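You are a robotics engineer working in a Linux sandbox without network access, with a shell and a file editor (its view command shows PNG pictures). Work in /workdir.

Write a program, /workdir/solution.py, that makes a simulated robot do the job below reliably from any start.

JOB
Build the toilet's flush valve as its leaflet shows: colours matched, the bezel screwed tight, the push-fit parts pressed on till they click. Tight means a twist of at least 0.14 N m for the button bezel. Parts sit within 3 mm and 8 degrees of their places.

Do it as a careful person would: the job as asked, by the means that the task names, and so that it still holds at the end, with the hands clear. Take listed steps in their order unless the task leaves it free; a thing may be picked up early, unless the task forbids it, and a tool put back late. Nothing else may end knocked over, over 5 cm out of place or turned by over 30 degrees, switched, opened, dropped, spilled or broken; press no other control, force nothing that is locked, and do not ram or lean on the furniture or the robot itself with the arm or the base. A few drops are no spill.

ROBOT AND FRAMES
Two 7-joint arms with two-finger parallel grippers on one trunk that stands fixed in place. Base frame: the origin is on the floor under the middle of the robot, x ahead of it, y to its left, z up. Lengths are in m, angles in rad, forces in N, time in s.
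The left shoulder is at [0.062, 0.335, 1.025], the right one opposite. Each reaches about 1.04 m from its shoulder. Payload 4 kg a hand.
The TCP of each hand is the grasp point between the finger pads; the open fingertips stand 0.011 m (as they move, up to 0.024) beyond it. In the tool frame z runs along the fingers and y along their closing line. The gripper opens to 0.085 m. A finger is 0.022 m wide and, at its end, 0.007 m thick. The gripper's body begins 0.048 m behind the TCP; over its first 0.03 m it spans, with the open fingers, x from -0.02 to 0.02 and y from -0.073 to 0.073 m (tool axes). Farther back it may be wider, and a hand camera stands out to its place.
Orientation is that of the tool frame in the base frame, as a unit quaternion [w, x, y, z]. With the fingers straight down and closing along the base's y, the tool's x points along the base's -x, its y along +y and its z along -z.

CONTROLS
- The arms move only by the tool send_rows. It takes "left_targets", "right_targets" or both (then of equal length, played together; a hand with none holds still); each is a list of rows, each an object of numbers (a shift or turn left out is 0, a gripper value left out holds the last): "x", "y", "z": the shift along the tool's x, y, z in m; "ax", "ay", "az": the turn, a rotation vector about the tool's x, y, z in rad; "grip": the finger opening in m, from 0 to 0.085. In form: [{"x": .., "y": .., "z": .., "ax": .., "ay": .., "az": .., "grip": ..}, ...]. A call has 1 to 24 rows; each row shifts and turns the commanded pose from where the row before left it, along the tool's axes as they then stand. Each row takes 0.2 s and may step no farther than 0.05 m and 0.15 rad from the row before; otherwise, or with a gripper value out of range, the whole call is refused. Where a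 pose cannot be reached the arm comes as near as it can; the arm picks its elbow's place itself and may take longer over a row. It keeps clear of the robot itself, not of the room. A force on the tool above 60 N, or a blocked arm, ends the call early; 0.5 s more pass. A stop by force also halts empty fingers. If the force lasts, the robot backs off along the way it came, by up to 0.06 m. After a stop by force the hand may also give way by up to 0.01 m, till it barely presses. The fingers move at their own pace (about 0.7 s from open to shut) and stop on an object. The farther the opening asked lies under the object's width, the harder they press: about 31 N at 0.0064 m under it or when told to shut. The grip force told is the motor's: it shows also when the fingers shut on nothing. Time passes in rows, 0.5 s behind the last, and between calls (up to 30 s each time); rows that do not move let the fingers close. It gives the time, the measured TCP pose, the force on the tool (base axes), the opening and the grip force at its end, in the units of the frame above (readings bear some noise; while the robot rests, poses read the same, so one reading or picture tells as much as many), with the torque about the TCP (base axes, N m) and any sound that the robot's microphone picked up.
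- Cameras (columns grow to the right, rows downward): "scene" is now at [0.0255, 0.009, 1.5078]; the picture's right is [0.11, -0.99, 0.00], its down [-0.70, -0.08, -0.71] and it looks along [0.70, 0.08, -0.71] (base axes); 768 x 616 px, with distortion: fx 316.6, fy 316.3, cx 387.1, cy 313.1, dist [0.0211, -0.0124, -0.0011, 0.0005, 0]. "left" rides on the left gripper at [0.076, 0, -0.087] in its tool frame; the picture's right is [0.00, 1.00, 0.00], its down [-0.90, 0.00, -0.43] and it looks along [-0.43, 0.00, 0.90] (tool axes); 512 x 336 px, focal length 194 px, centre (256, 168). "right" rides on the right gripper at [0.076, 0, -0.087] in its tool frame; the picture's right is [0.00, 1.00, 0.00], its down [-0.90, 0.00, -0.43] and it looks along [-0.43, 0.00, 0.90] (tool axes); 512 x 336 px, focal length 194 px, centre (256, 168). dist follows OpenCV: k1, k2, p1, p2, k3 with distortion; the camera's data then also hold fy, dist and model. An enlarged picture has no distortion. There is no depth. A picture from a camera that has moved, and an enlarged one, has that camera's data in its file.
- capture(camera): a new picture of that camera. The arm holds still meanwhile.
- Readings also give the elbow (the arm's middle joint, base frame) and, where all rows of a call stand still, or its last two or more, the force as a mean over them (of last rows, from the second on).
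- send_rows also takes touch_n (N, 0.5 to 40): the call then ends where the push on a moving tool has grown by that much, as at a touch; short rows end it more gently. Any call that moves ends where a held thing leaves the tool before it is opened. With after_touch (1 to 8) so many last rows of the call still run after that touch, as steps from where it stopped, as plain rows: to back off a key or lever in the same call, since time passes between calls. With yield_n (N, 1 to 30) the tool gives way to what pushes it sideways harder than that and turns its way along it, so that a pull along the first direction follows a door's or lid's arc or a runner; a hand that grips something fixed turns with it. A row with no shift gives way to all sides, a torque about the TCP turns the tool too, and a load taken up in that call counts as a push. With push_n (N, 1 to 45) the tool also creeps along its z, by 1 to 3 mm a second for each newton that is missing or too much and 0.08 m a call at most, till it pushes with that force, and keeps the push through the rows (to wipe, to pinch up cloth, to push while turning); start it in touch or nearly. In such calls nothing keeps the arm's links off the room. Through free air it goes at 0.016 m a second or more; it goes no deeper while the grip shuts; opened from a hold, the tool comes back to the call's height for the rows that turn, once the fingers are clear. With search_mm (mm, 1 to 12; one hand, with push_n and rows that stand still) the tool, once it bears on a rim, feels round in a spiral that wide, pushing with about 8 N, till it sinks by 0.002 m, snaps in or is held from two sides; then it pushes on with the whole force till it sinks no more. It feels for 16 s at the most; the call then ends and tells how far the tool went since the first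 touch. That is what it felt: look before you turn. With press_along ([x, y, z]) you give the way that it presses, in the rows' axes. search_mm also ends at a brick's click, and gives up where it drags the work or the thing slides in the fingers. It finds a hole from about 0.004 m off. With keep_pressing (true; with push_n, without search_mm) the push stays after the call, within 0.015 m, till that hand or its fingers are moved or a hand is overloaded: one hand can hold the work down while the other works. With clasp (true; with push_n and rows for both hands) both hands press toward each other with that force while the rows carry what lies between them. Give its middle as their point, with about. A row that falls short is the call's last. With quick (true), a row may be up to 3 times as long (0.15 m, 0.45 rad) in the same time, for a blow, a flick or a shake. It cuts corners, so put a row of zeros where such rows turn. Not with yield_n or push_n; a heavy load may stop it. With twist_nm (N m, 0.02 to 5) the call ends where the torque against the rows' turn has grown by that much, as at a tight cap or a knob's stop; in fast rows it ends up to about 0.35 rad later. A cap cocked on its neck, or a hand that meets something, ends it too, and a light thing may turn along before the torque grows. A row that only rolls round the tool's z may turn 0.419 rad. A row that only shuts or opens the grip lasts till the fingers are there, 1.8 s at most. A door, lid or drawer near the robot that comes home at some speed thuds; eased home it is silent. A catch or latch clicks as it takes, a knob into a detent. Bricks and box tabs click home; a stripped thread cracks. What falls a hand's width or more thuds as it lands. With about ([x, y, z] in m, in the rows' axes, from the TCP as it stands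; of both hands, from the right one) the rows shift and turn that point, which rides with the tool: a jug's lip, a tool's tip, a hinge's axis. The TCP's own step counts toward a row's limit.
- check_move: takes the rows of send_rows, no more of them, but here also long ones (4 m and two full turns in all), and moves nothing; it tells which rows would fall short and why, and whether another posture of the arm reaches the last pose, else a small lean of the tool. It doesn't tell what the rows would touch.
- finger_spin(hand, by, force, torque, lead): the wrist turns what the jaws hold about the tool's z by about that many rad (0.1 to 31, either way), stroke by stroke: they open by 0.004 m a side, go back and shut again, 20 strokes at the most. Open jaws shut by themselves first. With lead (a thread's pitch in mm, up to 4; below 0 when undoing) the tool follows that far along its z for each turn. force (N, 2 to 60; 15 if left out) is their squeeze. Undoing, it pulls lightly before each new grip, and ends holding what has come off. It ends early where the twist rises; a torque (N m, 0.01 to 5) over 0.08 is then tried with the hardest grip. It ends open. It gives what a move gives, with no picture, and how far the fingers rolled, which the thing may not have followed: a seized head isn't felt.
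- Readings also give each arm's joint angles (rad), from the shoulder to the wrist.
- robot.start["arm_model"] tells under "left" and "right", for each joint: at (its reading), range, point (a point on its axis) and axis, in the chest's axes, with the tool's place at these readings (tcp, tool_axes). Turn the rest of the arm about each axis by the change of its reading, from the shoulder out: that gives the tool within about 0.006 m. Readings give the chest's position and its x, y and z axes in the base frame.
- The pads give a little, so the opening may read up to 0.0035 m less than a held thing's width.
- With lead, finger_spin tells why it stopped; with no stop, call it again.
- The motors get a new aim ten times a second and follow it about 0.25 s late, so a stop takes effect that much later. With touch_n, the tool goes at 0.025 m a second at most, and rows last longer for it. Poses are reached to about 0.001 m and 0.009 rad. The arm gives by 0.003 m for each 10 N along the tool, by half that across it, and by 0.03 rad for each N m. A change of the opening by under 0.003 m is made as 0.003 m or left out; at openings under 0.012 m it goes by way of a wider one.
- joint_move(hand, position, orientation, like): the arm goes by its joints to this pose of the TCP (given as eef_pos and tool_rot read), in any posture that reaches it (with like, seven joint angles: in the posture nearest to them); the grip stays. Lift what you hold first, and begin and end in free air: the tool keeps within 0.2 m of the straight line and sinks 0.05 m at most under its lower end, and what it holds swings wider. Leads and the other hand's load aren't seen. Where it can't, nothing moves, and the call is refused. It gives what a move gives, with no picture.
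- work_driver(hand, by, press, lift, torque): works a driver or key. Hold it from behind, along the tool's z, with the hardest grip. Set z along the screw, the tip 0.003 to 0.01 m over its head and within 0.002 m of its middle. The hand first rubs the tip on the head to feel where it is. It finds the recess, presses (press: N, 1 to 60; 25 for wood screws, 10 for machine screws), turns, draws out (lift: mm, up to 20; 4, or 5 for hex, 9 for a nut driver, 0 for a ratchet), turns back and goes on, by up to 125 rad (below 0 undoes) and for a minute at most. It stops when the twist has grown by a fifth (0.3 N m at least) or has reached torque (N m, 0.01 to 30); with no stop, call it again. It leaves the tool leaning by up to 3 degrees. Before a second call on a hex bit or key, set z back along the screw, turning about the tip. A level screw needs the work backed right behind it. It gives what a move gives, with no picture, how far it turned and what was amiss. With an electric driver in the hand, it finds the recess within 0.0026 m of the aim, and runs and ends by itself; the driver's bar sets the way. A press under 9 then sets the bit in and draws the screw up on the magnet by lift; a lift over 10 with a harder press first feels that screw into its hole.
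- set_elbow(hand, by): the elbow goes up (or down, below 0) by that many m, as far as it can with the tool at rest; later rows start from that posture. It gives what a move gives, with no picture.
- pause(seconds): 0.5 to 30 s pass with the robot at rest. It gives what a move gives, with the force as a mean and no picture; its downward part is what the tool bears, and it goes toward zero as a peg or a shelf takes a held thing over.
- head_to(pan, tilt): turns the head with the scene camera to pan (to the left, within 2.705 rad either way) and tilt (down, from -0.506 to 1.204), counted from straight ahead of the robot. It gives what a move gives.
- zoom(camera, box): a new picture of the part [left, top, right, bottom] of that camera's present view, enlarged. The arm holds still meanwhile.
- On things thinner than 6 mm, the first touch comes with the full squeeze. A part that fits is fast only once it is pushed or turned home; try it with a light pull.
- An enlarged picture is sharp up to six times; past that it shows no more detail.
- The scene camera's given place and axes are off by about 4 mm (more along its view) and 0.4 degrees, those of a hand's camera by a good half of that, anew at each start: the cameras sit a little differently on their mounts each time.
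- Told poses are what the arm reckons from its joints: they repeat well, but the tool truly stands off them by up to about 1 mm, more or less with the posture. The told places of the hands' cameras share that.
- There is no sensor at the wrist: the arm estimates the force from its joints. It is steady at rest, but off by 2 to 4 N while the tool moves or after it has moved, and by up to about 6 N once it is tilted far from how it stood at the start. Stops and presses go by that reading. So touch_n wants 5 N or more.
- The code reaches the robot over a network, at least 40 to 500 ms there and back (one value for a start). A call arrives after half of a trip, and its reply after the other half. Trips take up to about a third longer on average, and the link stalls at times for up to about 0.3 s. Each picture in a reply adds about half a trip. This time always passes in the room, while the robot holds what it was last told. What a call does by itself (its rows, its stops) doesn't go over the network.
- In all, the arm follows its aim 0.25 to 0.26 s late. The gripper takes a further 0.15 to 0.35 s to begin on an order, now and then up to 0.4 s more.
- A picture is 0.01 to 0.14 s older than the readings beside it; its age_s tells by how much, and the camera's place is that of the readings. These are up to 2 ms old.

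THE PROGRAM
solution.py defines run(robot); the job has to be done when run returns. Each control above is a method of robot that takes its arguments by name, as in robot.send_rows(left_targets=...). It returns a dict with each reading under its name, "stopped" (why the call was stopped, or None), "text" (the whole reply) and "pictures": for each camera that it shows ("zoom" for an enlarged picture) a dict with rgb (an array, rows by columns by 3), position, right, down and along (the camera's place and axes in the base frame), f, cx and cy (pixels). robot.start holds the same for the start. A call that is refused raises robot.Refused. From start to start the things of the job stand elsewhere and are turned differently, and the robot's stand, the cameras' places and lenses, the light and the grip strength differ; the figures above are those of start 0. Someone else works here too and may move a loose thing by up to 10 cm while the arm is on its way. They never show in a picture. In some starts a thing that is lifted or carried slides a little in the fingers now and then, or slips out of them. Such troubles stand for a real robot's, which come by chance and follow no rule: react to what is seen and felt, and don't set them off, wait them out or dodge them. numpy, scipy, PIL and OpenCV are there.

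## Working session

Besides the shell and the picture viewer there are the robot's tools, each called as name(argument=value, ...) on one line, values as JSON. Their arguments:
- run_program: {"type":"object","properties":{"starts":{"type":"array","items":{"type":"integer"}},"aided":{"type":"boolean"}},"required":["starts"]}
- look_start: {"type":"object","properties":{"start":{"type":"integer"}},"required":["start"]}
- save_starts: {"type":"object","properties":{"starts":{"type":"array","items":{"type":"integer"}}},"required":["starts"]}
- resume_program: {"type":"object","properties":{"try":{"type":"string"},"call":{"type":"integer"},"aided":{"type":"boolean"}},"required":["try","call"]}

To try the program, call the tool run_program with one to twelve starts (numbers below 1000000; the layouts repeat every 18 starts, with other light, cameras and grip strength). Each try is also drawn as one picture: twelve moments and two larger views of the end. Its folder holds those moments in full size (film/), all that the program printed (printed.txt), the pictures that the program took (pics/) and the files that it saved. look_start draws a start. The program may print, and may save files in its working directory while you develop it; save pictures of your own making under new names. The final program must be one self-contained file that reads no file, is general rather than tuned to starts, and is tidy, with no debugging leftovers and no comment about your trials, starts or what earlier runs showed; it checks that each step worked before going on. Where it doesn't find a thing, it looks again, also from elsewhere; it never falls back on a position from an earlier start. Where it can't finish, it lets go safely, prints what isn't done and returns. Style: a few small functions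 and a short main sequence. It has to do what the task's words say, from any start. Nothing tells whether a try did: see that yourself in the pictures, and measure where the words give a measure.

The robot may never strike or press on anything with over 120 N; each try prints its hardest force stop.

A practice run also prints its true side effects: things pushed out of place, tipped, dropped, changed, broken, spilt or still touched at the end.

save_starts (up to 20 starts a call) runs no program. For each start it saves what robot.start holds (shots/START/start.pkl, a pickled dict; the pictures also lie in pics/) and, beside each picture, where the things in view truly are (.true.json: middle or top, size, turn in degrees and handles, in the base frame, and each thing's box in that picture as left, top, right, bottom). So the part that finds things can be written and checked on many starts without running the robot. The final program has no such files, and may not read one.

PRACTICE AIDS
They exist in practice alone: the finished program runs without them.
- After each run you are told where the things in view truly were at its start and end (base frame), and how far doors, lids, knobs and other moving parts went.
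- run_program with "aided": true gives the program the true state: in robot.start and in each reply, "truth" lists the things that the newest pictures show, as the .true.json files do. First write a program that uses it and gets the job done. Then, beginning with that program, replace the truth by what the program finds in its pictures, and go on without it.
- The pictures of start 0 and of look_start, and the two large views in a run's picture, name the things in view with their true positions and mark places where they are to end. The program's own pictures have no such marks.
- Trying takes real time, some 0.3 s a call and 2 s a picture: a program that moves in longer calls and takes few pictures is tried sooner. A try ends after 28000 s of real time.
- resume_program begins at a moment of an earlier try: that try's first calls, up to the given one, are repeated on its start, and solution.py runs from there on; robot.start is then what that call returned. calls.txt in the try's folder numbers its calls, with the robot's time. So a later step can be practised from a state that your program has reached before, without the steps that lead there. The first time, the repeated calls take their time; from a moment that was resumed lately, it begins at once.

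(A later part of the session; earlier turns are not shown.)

View /tmp/a.png

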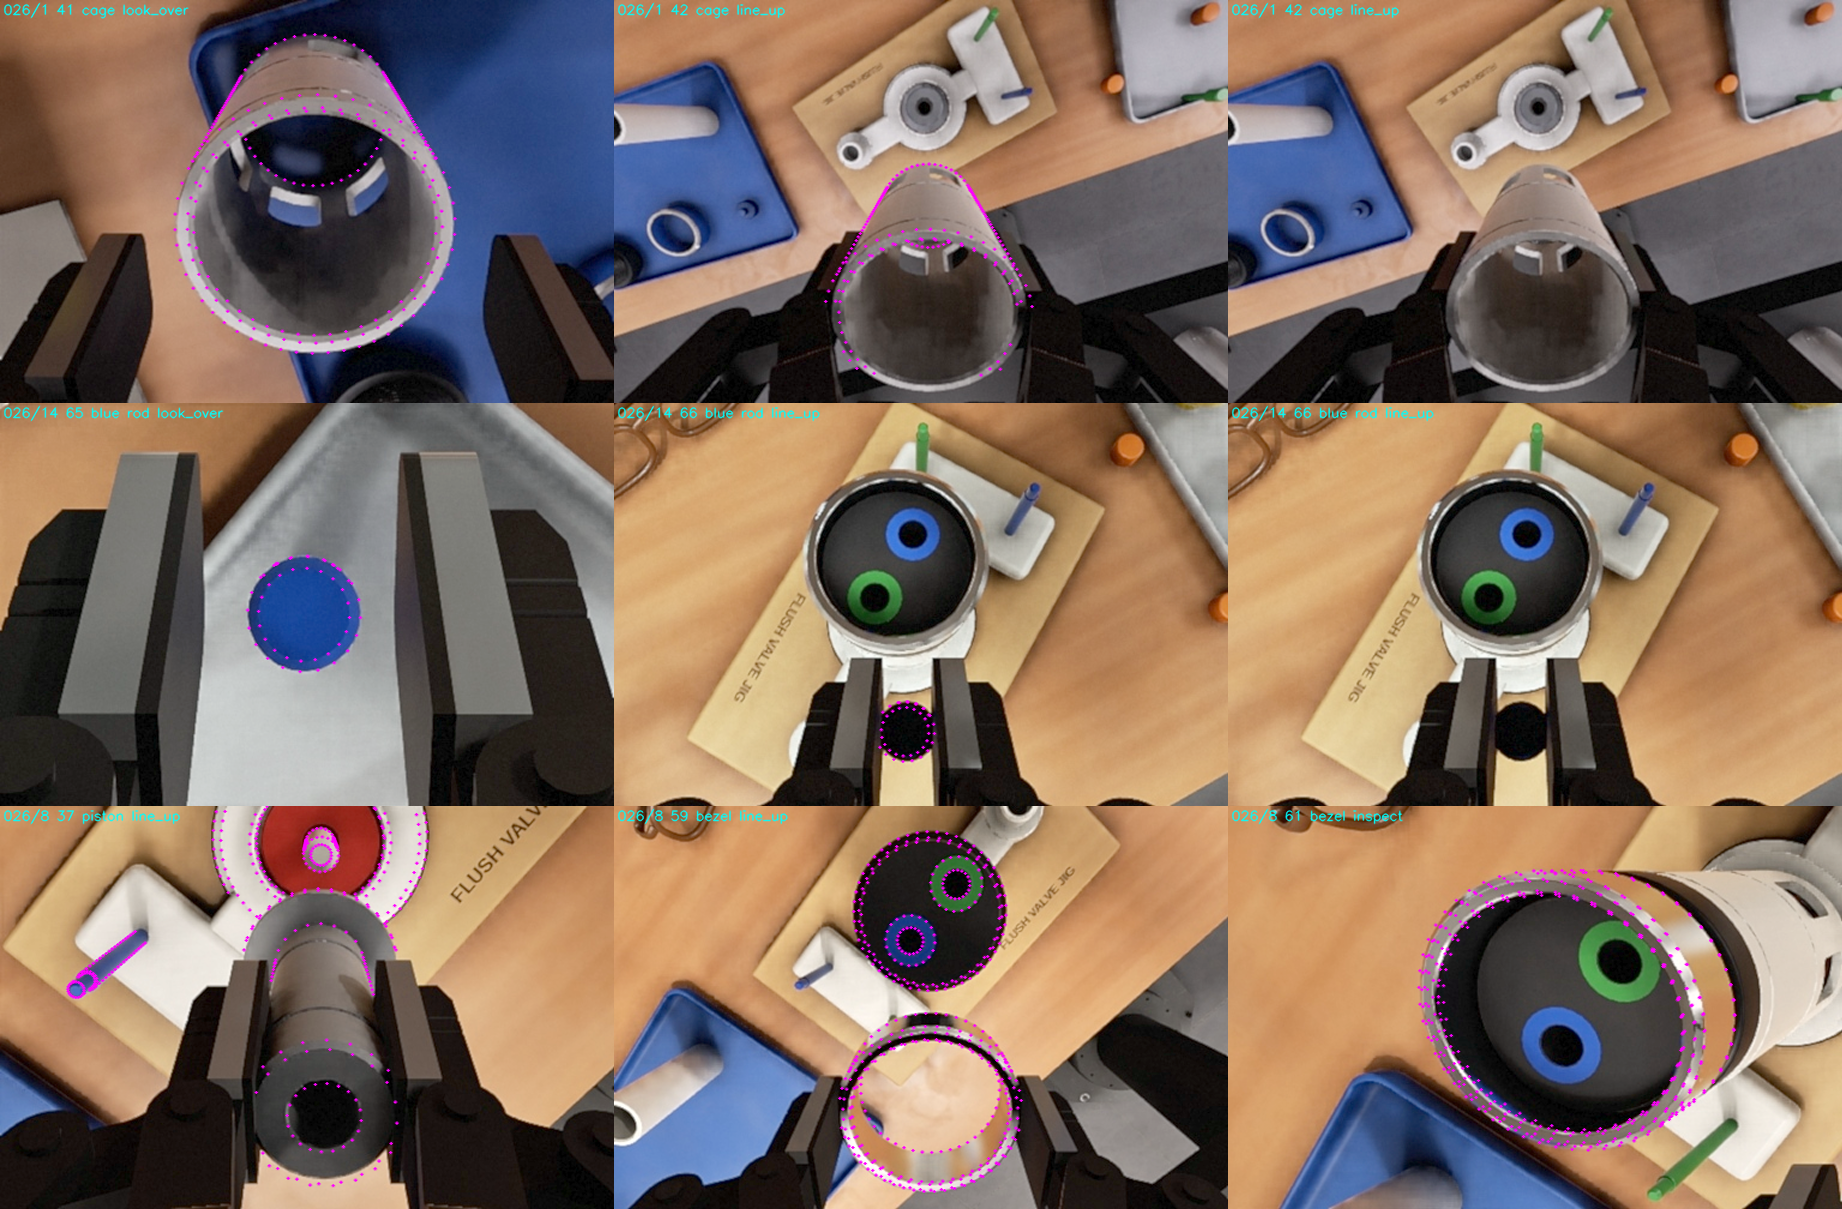

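```bash
cd /workdir; wc -l dev/p/*.py dev/debug.py; cat dev/p/00_head.py dev/p/10_shapes.py dev/p/15_tables.py
```

```text
   79 dev/p/00_head.py
  161 dev/p/10_shapes.py
   93 dev/p/15_tables.py
  204 dev/p/20_views.py
  100 dev/p/25_survey.py
   36 dev/p/27_find.py
   61 dev/p/30_hand.py
  165 dev/p/40_arm.py
  105 dev/p/50_terrain.py
  136 dev/p/60_bench.py
  228 dev/p/70_steps.py
   88 dev/debug.py
 1456 total
"""Builds the toilet's flush valve on its jig, in the order of the leaflet.

Every part is a turned shape. It is found by matching its edges in the hand cameras' pictures,
taken with a grip that is planned clear of its surroundings, lined up on the jig by eye, pressed
home by force and then looked at again. Lengths are in m, except in the shape tables (mm).
"""
import itertools
import re
from dataclasses import dataclass
from functools import cache, cached_property
from operator import itemgetter

import cv2
import numpy as np
from scipy.spatial.transform import Rotation

MM = 0.001
MM_AND_DEGREES = np.repeat([MM, np.pi / 180], 3)
UP = np.array([0.0, 0.0, 1.0])
PLAY = 6 * MM  # how much wider than a part the fingers open
first = itemgetter(0)


class Trouble(Exception):
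    """A step did not go as it should."""


# ------------------------------------------------------------------------------------ geometry

def frame(place=(0, 0, 0), axes=np.eye(3)):
    pose = np.eye(4)
    pose[:3, :3], pose[:3, 3] = axes, place
    return pose


def turn(vector):
    return Rotation.from_rotvec(vector).as_matrix()


def carry(pose, points):
    return np.asarray(points) @ pose[:3, :3].T + pose[:3, 3]


def local(pose, points):
    return (np.asarray(points) - pose[:3, 3]) @ pose[:3, :3]


def shifted(pose, by):
    return frame(pose[:3, 3] + by, pose[:3, :3])


def raised(poses, by):
    return poses + np.multiply.outer(by, np.outer([0, 0, 1, 0], [0, 0, 0, 1]))


def unit(vectors):
    return vectors / (np.linalg.norm(vectors, axis=-1, keepdims=True) + 1e-12)


def wrap(angle):
    return (angle + np.pi) % (2 * np.pi) - np.pi


def heading(vector):
    return np.arctan2(vector[..., 1], vector[..., 0])


def tilt(pose):
    return np.arccos(np.clip(pose[2, 2], -1, 1))


def aim(yaw, lean, roll=0.0):
    """Tool axes: fingers down, camera side toward yaw, then leant so that the camera side rises."""
    return turn([0, 0, yaw]) @ turn([roll, 0, 0]) @ turn([0, -lean, 0]) @ np.diag([1.0, -1, -1])


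def aim_angles(axes):
    yaw, roll, pitch = Rotation.from_matrix(axes @ np.diag([1.0, -1, -1])).as_euler("ZXY")
    return np.array([yaw, -pitch, roll])


# -------------------------------------------------------------------------------------- shapes

def ring(radius, height, angles):
    return np.stack(np.broadcast_arrays(radius * np.cos(angles), radius * np.sin(angles), height), -1)


def round_angles(radius, gap, least=12):
    return np.linspace(0, 2 * np.pi, max(least, int(2 * np.pi * radius / gap)), endpoint=False)


class Turned:
    """A body of revolution; its profile runs anticlockwise in (radius, height)."""

    def __init__(self, colour, profile, at=(0, 0, 0)):
        self.colour = colour
        self.start = np.reshape(profile, (-1, 2)) * MM
        self.run = np.roll(self.start, -1, 0) - self.start
        self.normal = unit(self.run[:, ::-1] * [1, -1])
        self.at, self.skin = np.array(at) * MM, cache(self.skin)

    def edges(self, eye):
        """Points on its rims and silhouettes, with the edge's direction and the way out."""
        eye, found = eye - self.at, []
        for (r, z), run, normal, before in zip(self.start, self.run, self.normal, np.roll(self.normal, 1, 0)):
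            if r > 0 and normal @ before < 0.95:
                angles = round_angles(r, 3.5 * MM, 20)
                found.append((ring(r, z, angles), ring(1, 0, angles + np.pi / 2),
                              ring(*unit(normal + before), angles)))
            if normal[0] > 0.3 and run[1] > 3 * MM:
                swing = (r + normal[1] / normal[0] * (z - eye[2])) / (np.hypot(*eye[:2]) + 1e-9)
                count = int(run[1] / (3 * MM))
                share = (np.arange(count) + 0.5) / count
                for side in (-1, 1) if abs(swing) < 1 else ():
                    angles = np.full(count, heading(eye) + side * np.arccos(swing))
                    found.append((ring(r + share * run[0], z + share * run[1], angles),
                                  ring(*unit(run), angles), ring(*normal, angles)))
        points, along, out = map(np.concatenate, zip(*found))
        return points + self.at, along, out

    def skin(self, gap):
        """Points all over its surface, with the way out."""
        found = []
        for start, run, normal in zip(self.start, self.run, self.normal):
            count = int(np.linalg.norm(run) / gap) + 1
            for r, z in start + np.outer(np.arange(count) + 0.5, run) / count:
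                if r > 0:
                    angles = round_angles(r, gap, 6)
                    found.append((ring(r, z, angles), ring(*normal, angles)))
        points, out = map(np.concatenate, zip(*found))
        return points + self.at, out

    def hides(self, points, eye):
        x, y, z = (points - self.at).T[:, :, None]
        ray = (eye - points).T[:, :, None]
        (r, height), (widen, rise) = self.start.T, self.run.T
        t0, t1 = (height - z) / (ray[2] + 1e-9), rise / (ray[2] + 1e-9)
        x, y = x + t0 * ray[0], y + t0 * ray[1]
        a = t1 ** 2 * (ray[0] ** 2 + ray[1] ** 2) - widen ** 2 + 1e-18
        b = t1 * (x * ray[0] + y * ray[1]) - r * widen
        square = b * b - a * (x * x + y * y - r * r)
        share = (-b + np.sqrt(np.abs(square)) * np.array([-1, 1])[:, None, None]) / a
        return ((square > 0) & (share >= 0) & (share <= 1) & (t0 + share * t1 > 0)).any((0, 2))


class Block:
    """A box between two corners. It hides things and is in the way, but gives no edges to match."""

    def __init__(self, colour, low, high):
        self.colour, self.low, self.high = colour, np.array(low) * MM, np.array(high) * MM
        self.skin = cache(self.skin)

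    def edges(self, eye):
        return np.zeros((3, 0, 3))

    def skin(self, gap):
        ticks = (np.linspace(low, high, int((high - low) / gap) + 2) for low, high in zip(self.low, self.high))
        points = np.reshape(np.meshgrid(*ticks), (3, -1)).T
        out = 1.0 * (points == self.high) - (points == self.low)
        return points[out.any(1)], unit(out[out.any(1)])

    def holds(self, points):
        return ((points > self.low) & (points < self.high)).all(-1)

    def hides(self, points, eye):
        ray = eye - points + 1e-12
        one, other = (self.low - points) / ray, (self.high - points) / ray
        enter, leave = np.minimum(one, other).max(1), np.maximum(one, other).min(1)
        return (enter < leave) & (leave > 0) & (enter < 0.9)


class Rim(Block):
    """A thin wall that gives the edges of its top."""

    def edges(self, eye):
        points, out = self.skin(8 * MM)
        keep = (out[:, 2] > 0) & (np.count_nonzero(out, axis=1) == 2)
        return points[keep], unit(np.cross(UP, out[keep])), out[keep]


@dataclass
class Thing:
    """Shapes at a pose."""
    shapes: list
    pose: np.ndarray

    def at(self, pose):
        return Thing(self.shapes, pose)

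    @cached_property
    def middle(self):
        return self.cloud(8 * MM).mean(0)

    def moved(self, move, about):
        """The thing after a shift and a turn that are given in the frame about."""
        return self.at(about @ frame(move[:3], turn(move[3:])) @ np.linalg.inv(about) @ self.pose)

    def flipped(self):
        """The same thing, end over end."""
        length = local(self.pose, self.cloud())[:, 2].max()
        return self.at(self.pose @ frame(UP * length, turn([0, np.pi, 0])))

    def apart(self, other):
        """How far this thing's middle or ends lie from the other's."""
        return np.linalg.norm(self.cloud(20 * MM) - other.cloud(20 * MM), axis=1).max()

    def hides(self, points, eye):
        points, eye = local(self.pose, points), local(self.pose, eye)
        return np.any([shape.hides(points, eye) for shape in self.shapes], 0)

    def shows(self, points, out, eye, screens):
        points = points + 0.3 * MM * out
        return ~np.any([thing.hides(points, eye) for thing in (self, *screens)], 0)

    def edges(self, eye, screens=()):
        found = [shape.edges(local(self.pose, eye)) for shape in self.shapes]
        points, along, out = (np.concatenate(each) @ self.pose[:3, :3].T for each in zip(*found))
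        points += self.pose[:3, 3]
        seen = self.shows(points, out, eye, screens)
        return points[seen], along[seen]

    def patches(self, eye, gap, screens=()):
        """Visible surface points that face the eye, by colour."""
        found = {}
        for shape in self.shapes:
            if shape.colour:
                points, out = shape.skin(gap)
                points, out = carry(self.pose, points), out @ self.pose[:3, :3].T
                facing = np.sum(out * unit(eye - points), 1) > 0.35
                points, out = points[facing], out[facing]
                found.setdefault(shape.colour, []).append(points[self.shows(points, out, eye, screens)])
        return {colour: np.concatenate(each) for colour, each in found.items() if sum(map(len, each))}

    def outlines(self, margin):
        """For each shape, points round it at that margin."""
        skins = (shape.skin(6 * MM) for shape in self.shapes)
        return [carry(self.pose, points + margin * out) for points, out in skins]

    def cloud(self, gap=4 * MM):
        return carry(self.pose, np.concatenate([shape.skin(gap)[0] for shape in self.shapes]))


def dot(colour, inner, outer, at):
    return Turned(colour, [inner, 0, outer, 0, outer, 0.01, inner, 0.01], at)


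def tray(colour, *pegs):
    """A tray with pegs, each as (x, y, radius, top)."""
    return [Block(colour, (-96, -126, 0), (96, 126, 4)),
            *(Rim(None, (x, -130, 0), (x + 3.5, 130, 13.5)) for x in (-100, 96.5)),
            *(Rim(None, (-100, y, 0), (100, y + 3.5, 13.5)) for y in (-130, 126.5)),
            *(Turned(None, [0, 4, r, 4, r, top, 0, top], (x, y, 0)) for x, y, r, top in pegs)]


def guide_rod(colour, y):
    return Turned(colour, [0, 30, 2.8, 30, 2.85, 88, 2.3, 88, 2.2, 96.7, 0, 97], (-70, y, 0))


def push_rod(colour):
    return [Turned(colour, [0, 0, 2, 0, 2.8, 0.8, 2.8, 28, 6, 28, 6, 38.8, 4.8, 40, 0, 40])]


def button(colour, r, mark):
    return [Turned(None, [0, 12, 6.3, 12, 6.3, 0, r, 0, r, 19, r - 1, 20, 0, 20]), dot(colour, 0, mark, (0, 0, 20))]


def float_body(colour, h):
    return [Turned(colour, [3.8, 1.2, 5, 0, 16, 0, 18, 2, 18, h - 2, 16, h, 5, h, 3.8, h - 1.2])]


JIG = [Turned("white", [0, 14, 40.3, 14, 40.3, 21.4, 36, 23, 36.1, 30.2, 25, 30.2, 25, 36.4, 22.8, 36.5, 23.1, 30,
                        5.1, 30, 5.1, 78.5, 3, 80, 0, 80]),
       Turned("white", [7.7, 14, 18, 14, 18, 29.7, 11, 30.2, 11, 45.4, 7.7, 46], (80, 0, 0)),
       guide_rod("blue", 28), guide_rod("green", -28),
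       Block("white", (-88, -46, 14), (-52, 46, 30)), Block("white", (-52, -12, 14), (64, 12, 26)),
       Block("tan", (-115, -70, 0), (115, 70, 14))]
TRAYS = [tray("blue", (50, -85, 10.5, 24), (-50, -85, 12, 13)),
         tray("grey", (60, 90, 7.5, 22), (55, -30, 6.5, 28), (55, -90, 6.5, 28))]
SHAPES = {
    "washer": [Turned("red", [5.7, 1, 6.5, 0, 21.5, 0, 21.6, 4.4, 20.8, 5, 6.4, 5, 5.6, 4])],
    "piston": [Turned("grey", [5.7, 0, 21, 0, 21, 3, 12.05, 3, 12.05, 81, 11, 82, 5.6, 82])],
    "cage": [Turned("white", [25.3, 1.5, 26.5, 0, 29.1, 0, 29.1, 100, 26.5, 100, 25.5, 98.5])],
    "head": [Turned("black", [0, 0, 24.4, 0, 25, 1, 25, 8, 28.5, 8, 28.5, 20, 24.5, 20, 24.5, 33, 23.5, 34, 0, 34]),
             dot("blue", 4.5, 8.55, (-10.7, 0, 34)), dot("green", 4.5, 8.55, (13.3, 0, 34))],
    "bezel": [Turned(None, [25, 0, 29.05, 0, 29.05, 16.8, 27.55, 18, 25.35, 18, 24.8, 17.4])],
    "blue rod": push_rod("blue"), "green rod": push_rod("green"),
    "large button": button("blue", 12.5, 5.6), "small button": button("green", 9, 4.1),
    "blue float": float_body("blue", 44), "green float": float_body("green", 30),
    "stop": [Turned("orange", [0, 9, 2.6, 9, 2.6, 0, 8, 0, 8, 12, 7.3, 13, 0, 13])],
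    "tube": [Turned("white", [11.3, 1.2, 12.4, 0, 14.6, 0, 14.6, 95, 12.4, 95, 11.3, 93.8])],
    "funnel": [Turned("yellow", [8, 0, 11, 0, 11, 10, 15, 10, 21, 25, 21, 36, 18.4, 36, 18.4, 25, 8, 13])],
}
CAGE_WINDOWS = [Turned(None, [28.6, -0.3, 29.1, 0, 28.6, 0.3], (0, 0, edge)) for edge in (12, 37.5)]
GRIPS = {  # bands to hold a part by, the best first: bottom, top, width
    "washer": [(0, 5, 42)], "piston": [(30, 82, 23.4)], "cage": [(40, 100, 57)], "head": [(8, 20, 57)],
    "bezel": [(0, 18, 57)], "blue rod": [(28, 39, 12), (12, 28, 5.6)], "green rod": [(28, 39, 12), (12, 28, 5.6)],
    "large button": [(0, 19, 25)], "small button": [(0, 19, 18)], "blue float": [(2, 42, 36)],
    "green float": [(2, 28, 36)], "stop": [(0, 12, 16)], "tube": [(0, 95, 28)], "funnel": [(25, 36, 42)],
}
EITHER_WAY_UP = {"washer", "blue float", "green float", "tube"}


@dataclass(frozen=True)
class Step:
    """A step of the leaflet (mm, N). The part meets what it goes onto at mouth over its seat."""
    part: str
    onto: str
    seat: tuple
    mouth: float
    slides: float = 0    # from this far over its seat it slides home by itself
    click: float = 0     # the most that a push fit is pressed with
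    fingers: float = 0   # how far apart the fingers press on its top

    @property
    def name(self):
        return self.part if self.part != "stop" else f"stop of the {'blue' if self.seat[1] > 0 else 'green'} float"


STEPS = [Step("washer", "jig", (0, 0, 30), 50, slides=20),
         Step("piston", "jig", (0, 0, 35), 45, slides=10),
         Step("cage", "jig", (0, 0, 30), 6.5, click=40, fingers=46),
         Step("head", "cage", (0, 0, 92), 8, click=36),
         Step("bezel", "head", (0, 0, 20), 14),
         Step("blue rod", "head", (-10.7, 0, 6), 28, slides=20),
         Step("green rod", "head", (13.3, 0, 6), 28, slides=20),
         Step("large button", "blue rod", (0, 0, 28), 12, click=18),
         Step("small button", "green rod", (0, 0, 28), 12, click=18),
         Step("blue float", "jig", (-70, 28, 30), 67, slides=50),
         Step("green float", "jig", (-70, -28, 30), 67, slides=50),
         Step("stop", "jig", (-70, 28, 88), 9, click=25),
         Step("stop", "jig", (-70, -28, 88), 9, click=25),
         Step("tube", "jig", (80, 0, 30), 16, click=32, fingers=20),
         Step("funnel", "tube", (0, 0, 85), 10, click=28, fingers=33)]
```

```bash
cd /workdir; cat dev/p/20_views.py dev/p/25_survey.py dev/p/27_find.py
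```

```text
# ------------------------------------------------------------------------------------ pictures

HUES = {"red": (2, 14, 0.5), "orange": (24, 10, 0.7), "tan": (34, 9, 0.35), "yellow": (45, 10, 0.65),
        "green": (118, 40, 0.27), "blue": (225, 20, 0.35)}


def ramp(value, low, high):
    return np.clip((value - low) / (high - low), 0, 1)


def disc(radius):
    return cv2.getStructuringElement(cv2.MORPH_ELLIPSE, (int(2 * radius + 1),) * 2)


def grain(slopes):
    """Each pixel's edge as a complex number: twice its normal's angle, of length 1 on a clear edge."""
    strength = cv2.dilate(np.sum(np.abs(slopes) ** 2, -1), np.ones((3, 3)))
    return (np.sum(slopes ** 2, -1) / (strength + 0.015 ** 2)).astype(np.complex64)[..., None].view(np.float32)


def grain_weights(directions):
    """Factors that make the grain of edges along these directions real and positive."""
    return -np.exp(-2j * heading(directions)).astype(np.complex64)


class View:
    """A hand camera's picture. Its mount is the camera's offset from its told place."""

    def __init__(self, picture, mount, hand):
        axes = Rotation.from_matrix(np.transpose([picture[k] for k in ("right", "down", "along")]))
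        self.told, self.mount, self.hand = frame(picture["position"], axes.as_matrix()), mount, hand
        self.lens = np.array([[picture["f"], 0, picture["cx"] - 0.5], [0, picture["f"], picture["cy"] - 0.5],
                              [0, 0, 1]])
        rgb = cv2.GaussianBlur(picture["rgb"].astype(np.float32) / 255, (0, 0), 0.7)
        self.image, self.hsv = np.sqrt(rgb + 0.01), cv2.cvtColor(rgb + 0.01, cv2.COLOR_RGB2HSV)
        self.size = np.array(rgb.shape[1::-1])

    @property
    def pose(self):
        return self.told @ self.mount

    @property
    def eye(self):
        return self.pose[:3, 3]

    def pixels(self, points):
        points = local(self.pose, points) @ self.lens.T
        return (points[..., :2] / np.maximum(points[..., 2:], 1e-3)).astype(np.float32)

    def holds(self, points, margin=3):
        pixels = self.pixels(points)
        return ((pixels > margin) & (pixels < self.size - margin)).all(-1)

    def sample(self, image, points):
        return cv2.remap(image, self.pixels(points), None, cv2.INTER_LINEAR, borderMode=cv2.BORDER_REPLICATE)

    def slopes(self):
        return [cv2.Sobel(self.image, cv2.CV_32F, *way, scale=0.125) for way in ((1, 0), (0, 1))]

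    @cached_property
    def grain(self):
        across, down = self.slopes()
        return grain(across + 1j * down)

    def level_grain(self):
        """The grain as it lies on a level plane, in the base's axes."""
        across, down = self.slopes()
        u, v = np.meshgrid(*((np.arange(n) - c) / self.lens[0, 0] for n, c in zip(self.size, self.lens[:2, 2])))
        right, below, ahead = self.pose[0, :3] + 1j * self.pose[1, :3]
        return grain(across * (right - u * ahead)[..., None] + down * (below - v * ahead)[..., None])

    def clear(self, screens):
        """1 where neither the hand nor one of the screens is in the picture."""
        mask = np.ones(self.size[::-1], np.float32)
        for thing in (self.hand, *screens):
            for points in thing.outlines(4 * MM):
                if local(self.pose, points)[:, 2].min() > 0.01:
                    cv2.fillConvexPoly(mask, cv2.convexHull(self.pixels(points).astype(int)), 0)
        return mask

    def colour(self, name):
        """How much each pixel looks like that colour, from 0 to 1."""
        hue, saturation, value = cv2.split(self.hsv)
        if name == "black":
            return ramp(value, 0.6, 0.35) * ramp(saturation * value, 0.16, 0.08)
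        if name in ("white", "grey"):
            return ramp(saturation, 0.45, 0.3) * ramp(value, *((0.15, 0.4) if name == "white" else (0.05, 0.15)))
        middle, width, least = HUES[name]
        off = np.abs((hue - middle + 180) % 360 - 180)
        return ramp(off, width * 1.3, width * 0.7) * ramp(saturation, least - 0.1, least + 0.05)

    def ways(self, points, along):
        return grain_weights(self.pixels(points + MM * along) - self.pixels(points))

    def support(self, thing, moves, about, blur, screens):
        """How well the picture's edges agree with the thing's, for each of many small moves of it."""
        points, along = thing.edges(self.eye, (self.hand, *screens))
        keep = np.flatnonzero(self.holds(points))
        if not len(keep):
            return np.zeros(len(moves))
        points, along = (each[keep[::len(keep) // 250 + 1]] for each in (points, along))
        blur = max(blur * self.lens[0, 0] / local(self.pose, points)[:, 2].mean(), 0.3)
        moved = carry(about, local(about, points) @ turn(-moves[:, 3:]) + moves[:, None, :3])
        found = self.sample(cv2.GaussianBlur(self.grain, (0, 0), blur), moved).view(np.complex64)[..., 0]
        return (found @ self.ways(points, along)).real

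    def match(self, thing, reach, screens=()):
        """For each visible edge point: the way across the edge, how far off the picture has it, how clearly."""
        points, along = thing.edges(self.eye, (self.hand, *screens))
        across = np.cross(along, unit(points - self.eye))
        keep = self.holds(points) & (np.linalg.norm(across, axis=1) > 0.15)
        points, across = points[keep], unit(across[keep])
        if not len(points):
            return points, across, np.zeros(0), np.zeros(0)
        pixel = local(self.pose, points)[:, 2] / self.lens[0, 0]
        along = np.cross(across, unit(points - self.eye))
        width = max(reach / pixel.mean(), 1.2)
        steps = np.arange(-np.ceil(2 * width) - 3, np.ceil(2 * width) + 4) / 2
        lines = points[:, None] + steps[:, None] * (across * pixel[:, None])[:, None]
        shades = sum(self.sample(self.image, lines + (k * along * pixel[:, None])[:, None]) for k in (-2, 0, 2)) / 3
        slope = np.linalg.norm(shades[:, 2:] - shades[:, :-2], axis=2)
        left, peak, right = slope[:, :-2], slope[:, 1:-1], slope[:, 2:]
        offsets = steps[2:-2] + np.clip((right - left) / (4 * (2 * peak - left - right) + 1e-9), -0.25, 0.25)
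        clear = ((peak >= left) & (peak >= right)) * peak ** 2 / (peak ** 2 + 0.02 ** 2)
        found = self.sample(self.grain, lines[:, 2:-2]).view(np.complex64)[..., 0]
        clear *= np.exp(-(offsets / width) ** 2) * ramp(np.cos(np.angle(found * self.ways(points, along)[:, None])), 0, 0.9)
        best = np.arange(len(points)), clear.argmax(1)
        return points, across, offsets[best] * pixel, clear[best]


def search(guess, views, spans, about, screens=()):
    """Tries shifts (mm) and turns (degrees) of a thing up to spans; gives the one that agrees best."""
    cloud, moved = local(about, guess.cloud(8 * MM)), np.zeros(6)
    scale = np.array([1, 1, 1, *(np.linalg.norm(np.cross(cloud, axis), axis=1).max() for axis in np.eye(3))])
    spans = np.array(spans) * MM_AND_DEGREES * scale + 1e-9
    while spans.max() > 0.7 * MM:
        step = max(spans.max() / 12, 0.3 * MM)
        while np.prod(2 * (spans // step) + 1) > 2500:
            step *= 1.1
        moves = step * np.array(list(itertools.product(*(np.arange(-n, n + 1) for n in spans // step))))
        thing, pivot = guess.moved(moved, about), about @ frame(moved[:3])
        scores = sum(view.support(thing, moves / scale, pivot, step / 2, screens) for view in views)
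        moved += moves[np.argmax(scores * (1 - 0.1 * np.sum((moves / spans) ** 2, 1)))] / scale
        spans = np.minimum(spans, min(2.2 * step, 0.6 * spans.max()))
    return moved


def locate(guess, views, spans, screens=(), about=None):
    """Searches a thing in the views, then fits it to its edges. Its apparent size is trusted to a percent or so."""
    about = frame(guess.middle) if about is None else about
    moved, slack = search(guess, views, spans, about, screens), np.array(spans) * MM_AND_DEGREES / 3 + 1e-6
    for reach in np.array([1, 0.7, 0.5, 0.4, 0.3]) * MM:
        thing = guess.moved(moved, about)
        points, across, offsets, clear = map(np.concatenate, zip(*(v.match(thing, reach, screens) for v in views)))
        lever, way = local(about, points) - moved[:3], across @ about[:3, :3]
        size = 0.012 * np.sum((points - thing.middle) * across, 1)
        rows = np.column_stack([np.hstack([way, np.cross(lever, way)]) * slack, size])
        moved += slack * robust_step(rows, offsets, clear, reach, np.append(moved / slack, 0))[:6]
    return guess.moved(moved, about)


def calibrate(guess, views):
    """Fits a standing thing and, with it, the mount of the one camera that took the views."""
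    slack = np.tile(MM_AND_DEGREES, 2) * [5, 5, 5, 0.05, 0.05, 3, 3, 3, 3, 0.35, 0.35, 0.35]
    moved, thing, about = np.zeros(12), guess, frame(guess.middle)
    for span, reach in (12, 2), (6, 1.3), (0, 1), (0, 0.7), (0, 0.5), (0, 0.4):
        found = []
        for view in views:
            seen, axes = thing.moved(search(thing, [view], [span, span, 0, 0, 0, span / 2], about), about), view.pose[:3, :3]
            points, across, offsets, clear = view.match(seen, reach * MM)
            offsets += np.sum(across * (points - carry(thing.pose, local(seen.pose, points))), 1)
            rows = np.hstack([across, np.cross(points - thing.middle, across),
                              -across @ axes, -np.cross(points - view.eye, across) @ axes])
            found.append((rows * slack, offsets, clear))
        moved += slack * robust_step(*map(np.concatenate, zip(*found)), reach * MM, moved / slack)
        thing, views[0].mount[:] = guess.moved(moved[:6], about), frame(moved[6:9], turn(moved[9:]))
    return thing


def robust_step(rows, offsets, clear, reach, moved):
    """Least squares that discounts stray matches and holds each unknown near zero."""
    step = np.zeros(rows.shape[1])
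    for _ in range(3):
        weights = clear / (reach ** 2 + (2 * (offsets - rows @ step)) ** 2)
        step = np.linalg.solve((rows.T * weights) @ rows + np.eye(len(step)), (rows.T * weights) @ offsets - moved)
    return step


def likeness(thing, views, screens=()):
    """How well the views bear a thing out, from 0 to 1: by its edges of every direction, and by its colours."""
    clear, ways, colours = [], [], {}
    for view in views:
        points, across, _, found = view.match(thing, 0.4 * MM, screens)
        clear.extend(found)
        ways.extend(view.ways(points, across))
        for name, points in thing.patches(view.eye, 4 * MM, (view.hand, *screens)).items():
            points = points[view.holds(points)]
            if len(points):
                colours.setdefault(name, []).extend(view.sample(view.colour(name), points[None])[0])
    weights = np.maximum(np.outer(np.exp(2j * np.pi * np.arange(6) / 6), ways).real, 0) ** 2
    edges = weights @ clear / (weights.sum(1) + 1)
    return (edges.mean() + edges.min()) / 2 * min([1, *(ramp(np.mean(each), -0.1, 0.5) for each in colours.values())])


# -------------------------------------------------------------------------------------- survey

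class Survey:
    """Views laid over each other on level planes, where an edge adds up only at its true height."""
    CELL, RISE, LOW, SHAPE = 1.5 * MM, 3 * MM, np.array([0.36, -0.66]), (350, 890)

    def __init__(self, views, screens=()):
        self.views, self.masks = views, [view.clear(screens) for view in views]
        self.layer, self.plane = cache(self.layer), cache(self.plane)

    def layer(self, name):
        if name == "edges":
            return [cv2.GaussianBlur(view.level_grain(), (0, 0), 0.8) * 1.5 * mask[..., None]
                    for view, mask in zip(self.views, self.masks)]
        return [mask * view.colour(name) for view, mask in zip(self.views, self.masks)]

    def overlay(self, images, height):
        """The sum of one image for each view, on the plane at that height."""
        grid = np.array([[0, self.CELL, self.LOW[0]], [self.CELL, 0, self.LOW[1]], [0, 0, height], [0, 0, 1]])
        total = sum(cv2.warpPerspective(image, view.lens @ np.linalg.inv(view.pose)[:3] @ grid, self.SHAPE[::-1],
                                        flags=cv2.INTER_LINEAR | cv2.WARP_INVERSE_MAP)
                    for view, image in zip(self.views, images))
        return (total.view(np.complex64) if total.ndim == 3 else total).ravel()

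    def plane(self, name, level):
        if name is None:
            return self.overlay(self.masks, level * self.RISE) + 1
        return self.overlay(self.layer(name), level * self.RISE) / self.plane(None, level)

    def counter(self):
        """Roughly the counter's height: a little under the plane on which the most edges add up."""
        levels = np.arange(0.7 // self.RISE, 0.96 // self.RISE, 2)
        sharpness = np.array([np.sum(np.abs(self.plane("edges", level)) ** 4) for level in levels])
        return np.average(levels, weights=(sharpness / sharpness.max()) ** 8) * self.RISE - 6 * MM

    def foreign(self, things, floor):
        """Spots on the counter that lack the colour which it has round these things."""
        around = np.concatenate([points[::9] for thing in things for points in thing.outlines(15 * MM)])
        around[:, 2], odd = floor, []
        for view, mask in zip(self.views, self.masks):
            tint, seen = unit(view.image), view.holds(around) & (view.sample(mask, around[None])[0] > 0.5)
            usual = np.median(view.sample(tint, around[None])[0, seen], 0) if seen.any() else tint
            odd.append(mask * ramp(np.linalg.norm(tint - usual, axis=2), 0.06, 0.12))
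        solid = np.uint8(self.overlay(odd, floor) > 0.65 * self.overlay(self.masks, floor) + 0.3)
        return self.places(np.flatnonzero(cv2.morphologyEx(solid.reshape(self.SHAPE), cv2.MORPH_OPEN, disc(2))))

    def gather(self, name, points, weights, cells):
        """The mean of a layer at these points, for the points moved to each of the cells."""
        pick = slice(None, None, len(points) // (60 if name == "edges" else 12) + 1)
        steps = np.rint(points[pick] / [self.CELL, self.CELL, self.RISE]).astype(int)
        return sum(weight * self.plane(name, level).take(cells + i * self.SHAPE[1] + j, mode="wrap")
                   for (i, j, level), weight in zip(steps, weights[pick])).real / len(steps)

    def places(self, cells):
        i, j = np.divmod(cells, self.SHAPE[1])
        return np.stack([self.LOW[0] + i * self.CELL, self.LOW[1] + j * self.CELL, 0 * i], -1)

    def cells(self, taken):
        """The cells that no round shape of these things covers."""
        free = np.ones(self.SHAPE, np.uint8)
        for thing in taken:
            for shape, points in zip(thing.shapes, thing.outlines(0)):
                if isinstance(shape, Turned):
                    outline = np.rint((points[:, 1::-1] - self.LOW[::-1]) / self.CELL).astype(int)
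                    cv2.fillConvexPoly(free, cv2.convexHull(outline), 0)
        return np.flatnonzero(free)

    def sightings(self, thing, cells):
        """The two likeliest places, with scores, for a thing that is posed over the base's origin."""
        eye, scores = 9 * UP, np.ones(len(cells), np.float32)
        for name, points in sorted(thing.patches(eye, 4 * MM).items(), key=lambda item: len(item[1])):
            share = self.gather(name, points, np.ones(len(points), np.float32), cells)
            cells, scores = cells[share > 0.2], (scores * np.minimum(share + 0.4, 1))[share > 0.2]
        points, along = thing.edges(eye)
        scores, places = scores * self.gather("edges", points, grain_weights(along), cells), self.places(cells)
        for _ in range(2 if len(cells) else 0):
            best = scores.argmax()
            yield scores[best], thing.at(shifted(thing.pose, places[best]))
            scores[np.linalg.norm(places - places[best], axis=1) < 12 * MM] = -1

    def best_views(self, thing, count=6):
        cloud = thing.cloud(8 * MM)
        views = [view for view in self.views if view.holds(cloud).mean() > 0.7]
        return sorted(views, key=lambda view: np.linalg.norm(view.eye - cloud.mean(0)))[:count]

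    def find(self, guesses, spans, taken=()):
        """The best sighting of any of the guesses, fitted to the views, and its likeness."""
        cells, tried, found = self.cells(taken), [], [(0, None)]
        sightings = [sighting for guess in guesses for sighting in self.sightings(guess, cells)]
        for _, thing in sorted(sightings, key=lambda sighting: -sighting[0]):
            alike = [other for other in tried if np.linalg.norm(other.middle - thing.middle) < 15 * MM]
            if len(tried) < 7 and len(alike) < 3 and all(thing.apart(other) > 8 * MM for other in alike):
                views = self.best_views(thing)
                if len(views) > 1:
                    tried.append(thing)
                    thing = locate(thing, views, spans, taken)
                    found.append((likeness(thing, views, taken), thing))
        return max(found, key=first)

    def find_standing(self, shapes, floor, yaws, rise):
        guesses = [Thing(shapes, frame(UP * floor, turn(UP * yaw))) for yaw in np.radians(yaws)]
        likely, thing = self.find(guesses, [4, 4, rise, 0, 0, 4])
        if likely < 0.05:
            raise Trouble("the jig and the trays are not all to be seen")
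        return thing

    def find_part(self, name, floor, taken):
        """Looks for a part upright first, then on its side or upside down. Gives its likeness and the part."""
        headings, spin, best = np.arange(0, 360, 10), 10 * (name == "head"), (0, None)
        upright = [(way, 0, rise) for way in (headings if spin else [0]) for rise in (1, 4, 8, 13, 18)]
        lying = [(way, 90, rise) for way in headings for rise in (2, 8, 15)]
        inverted = [(0, 180, rise) for rise in (1, 4, 8, 15)]
        askew = [(way, lean, 2) for way in headings for lean in (30, 60, 75, 105, 120)]
        for poses, turns, credit in (upright, [0, 0, spin], 1.15), (lying, [9, 9, 9], 1), \
                (inverted, [0, 0, 0], 0.9), (askew, [9, 9, 9], 0.9):
            guesses = [resting(SHAPES[name], turn(UP * np.radians(way)) @ turn([0, np.radians(lean), 0]),
                               floor + rise * MM) for way, lean, rise in poses]
            likely, part = self.find(guesses, [3, 3, 4, *turns], taken)
            best = max(best, (likely * credit, part), key=first)
            if best[0] > 0.5:
                break
        return best

    def right_way_round(self, name, part):
        """Settles which end is the top, where the outline does not tell."""
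        if name == "cage" and tilt(part.pose) > 1:
            views = self.best_views(part)
            return max(part, part.flipped(), key=lambda way: likeness(Thing(CAGE_WINDOWS, way.pose), views, [part]))
        return part.flipped() if name in EITHER_WAY_UP and part.pose[:3, 2] @ [-0.5, 0, 1] < 0 else part


def resting(shapes, axes, floor):
    thing = Thing(shapes, frame(axes=axes))
    return thing.at(shifted(thing.pose, UP * (floor - thing.cloud().min(0)[2]) - thing.middle * [1, 1, 0]))
```

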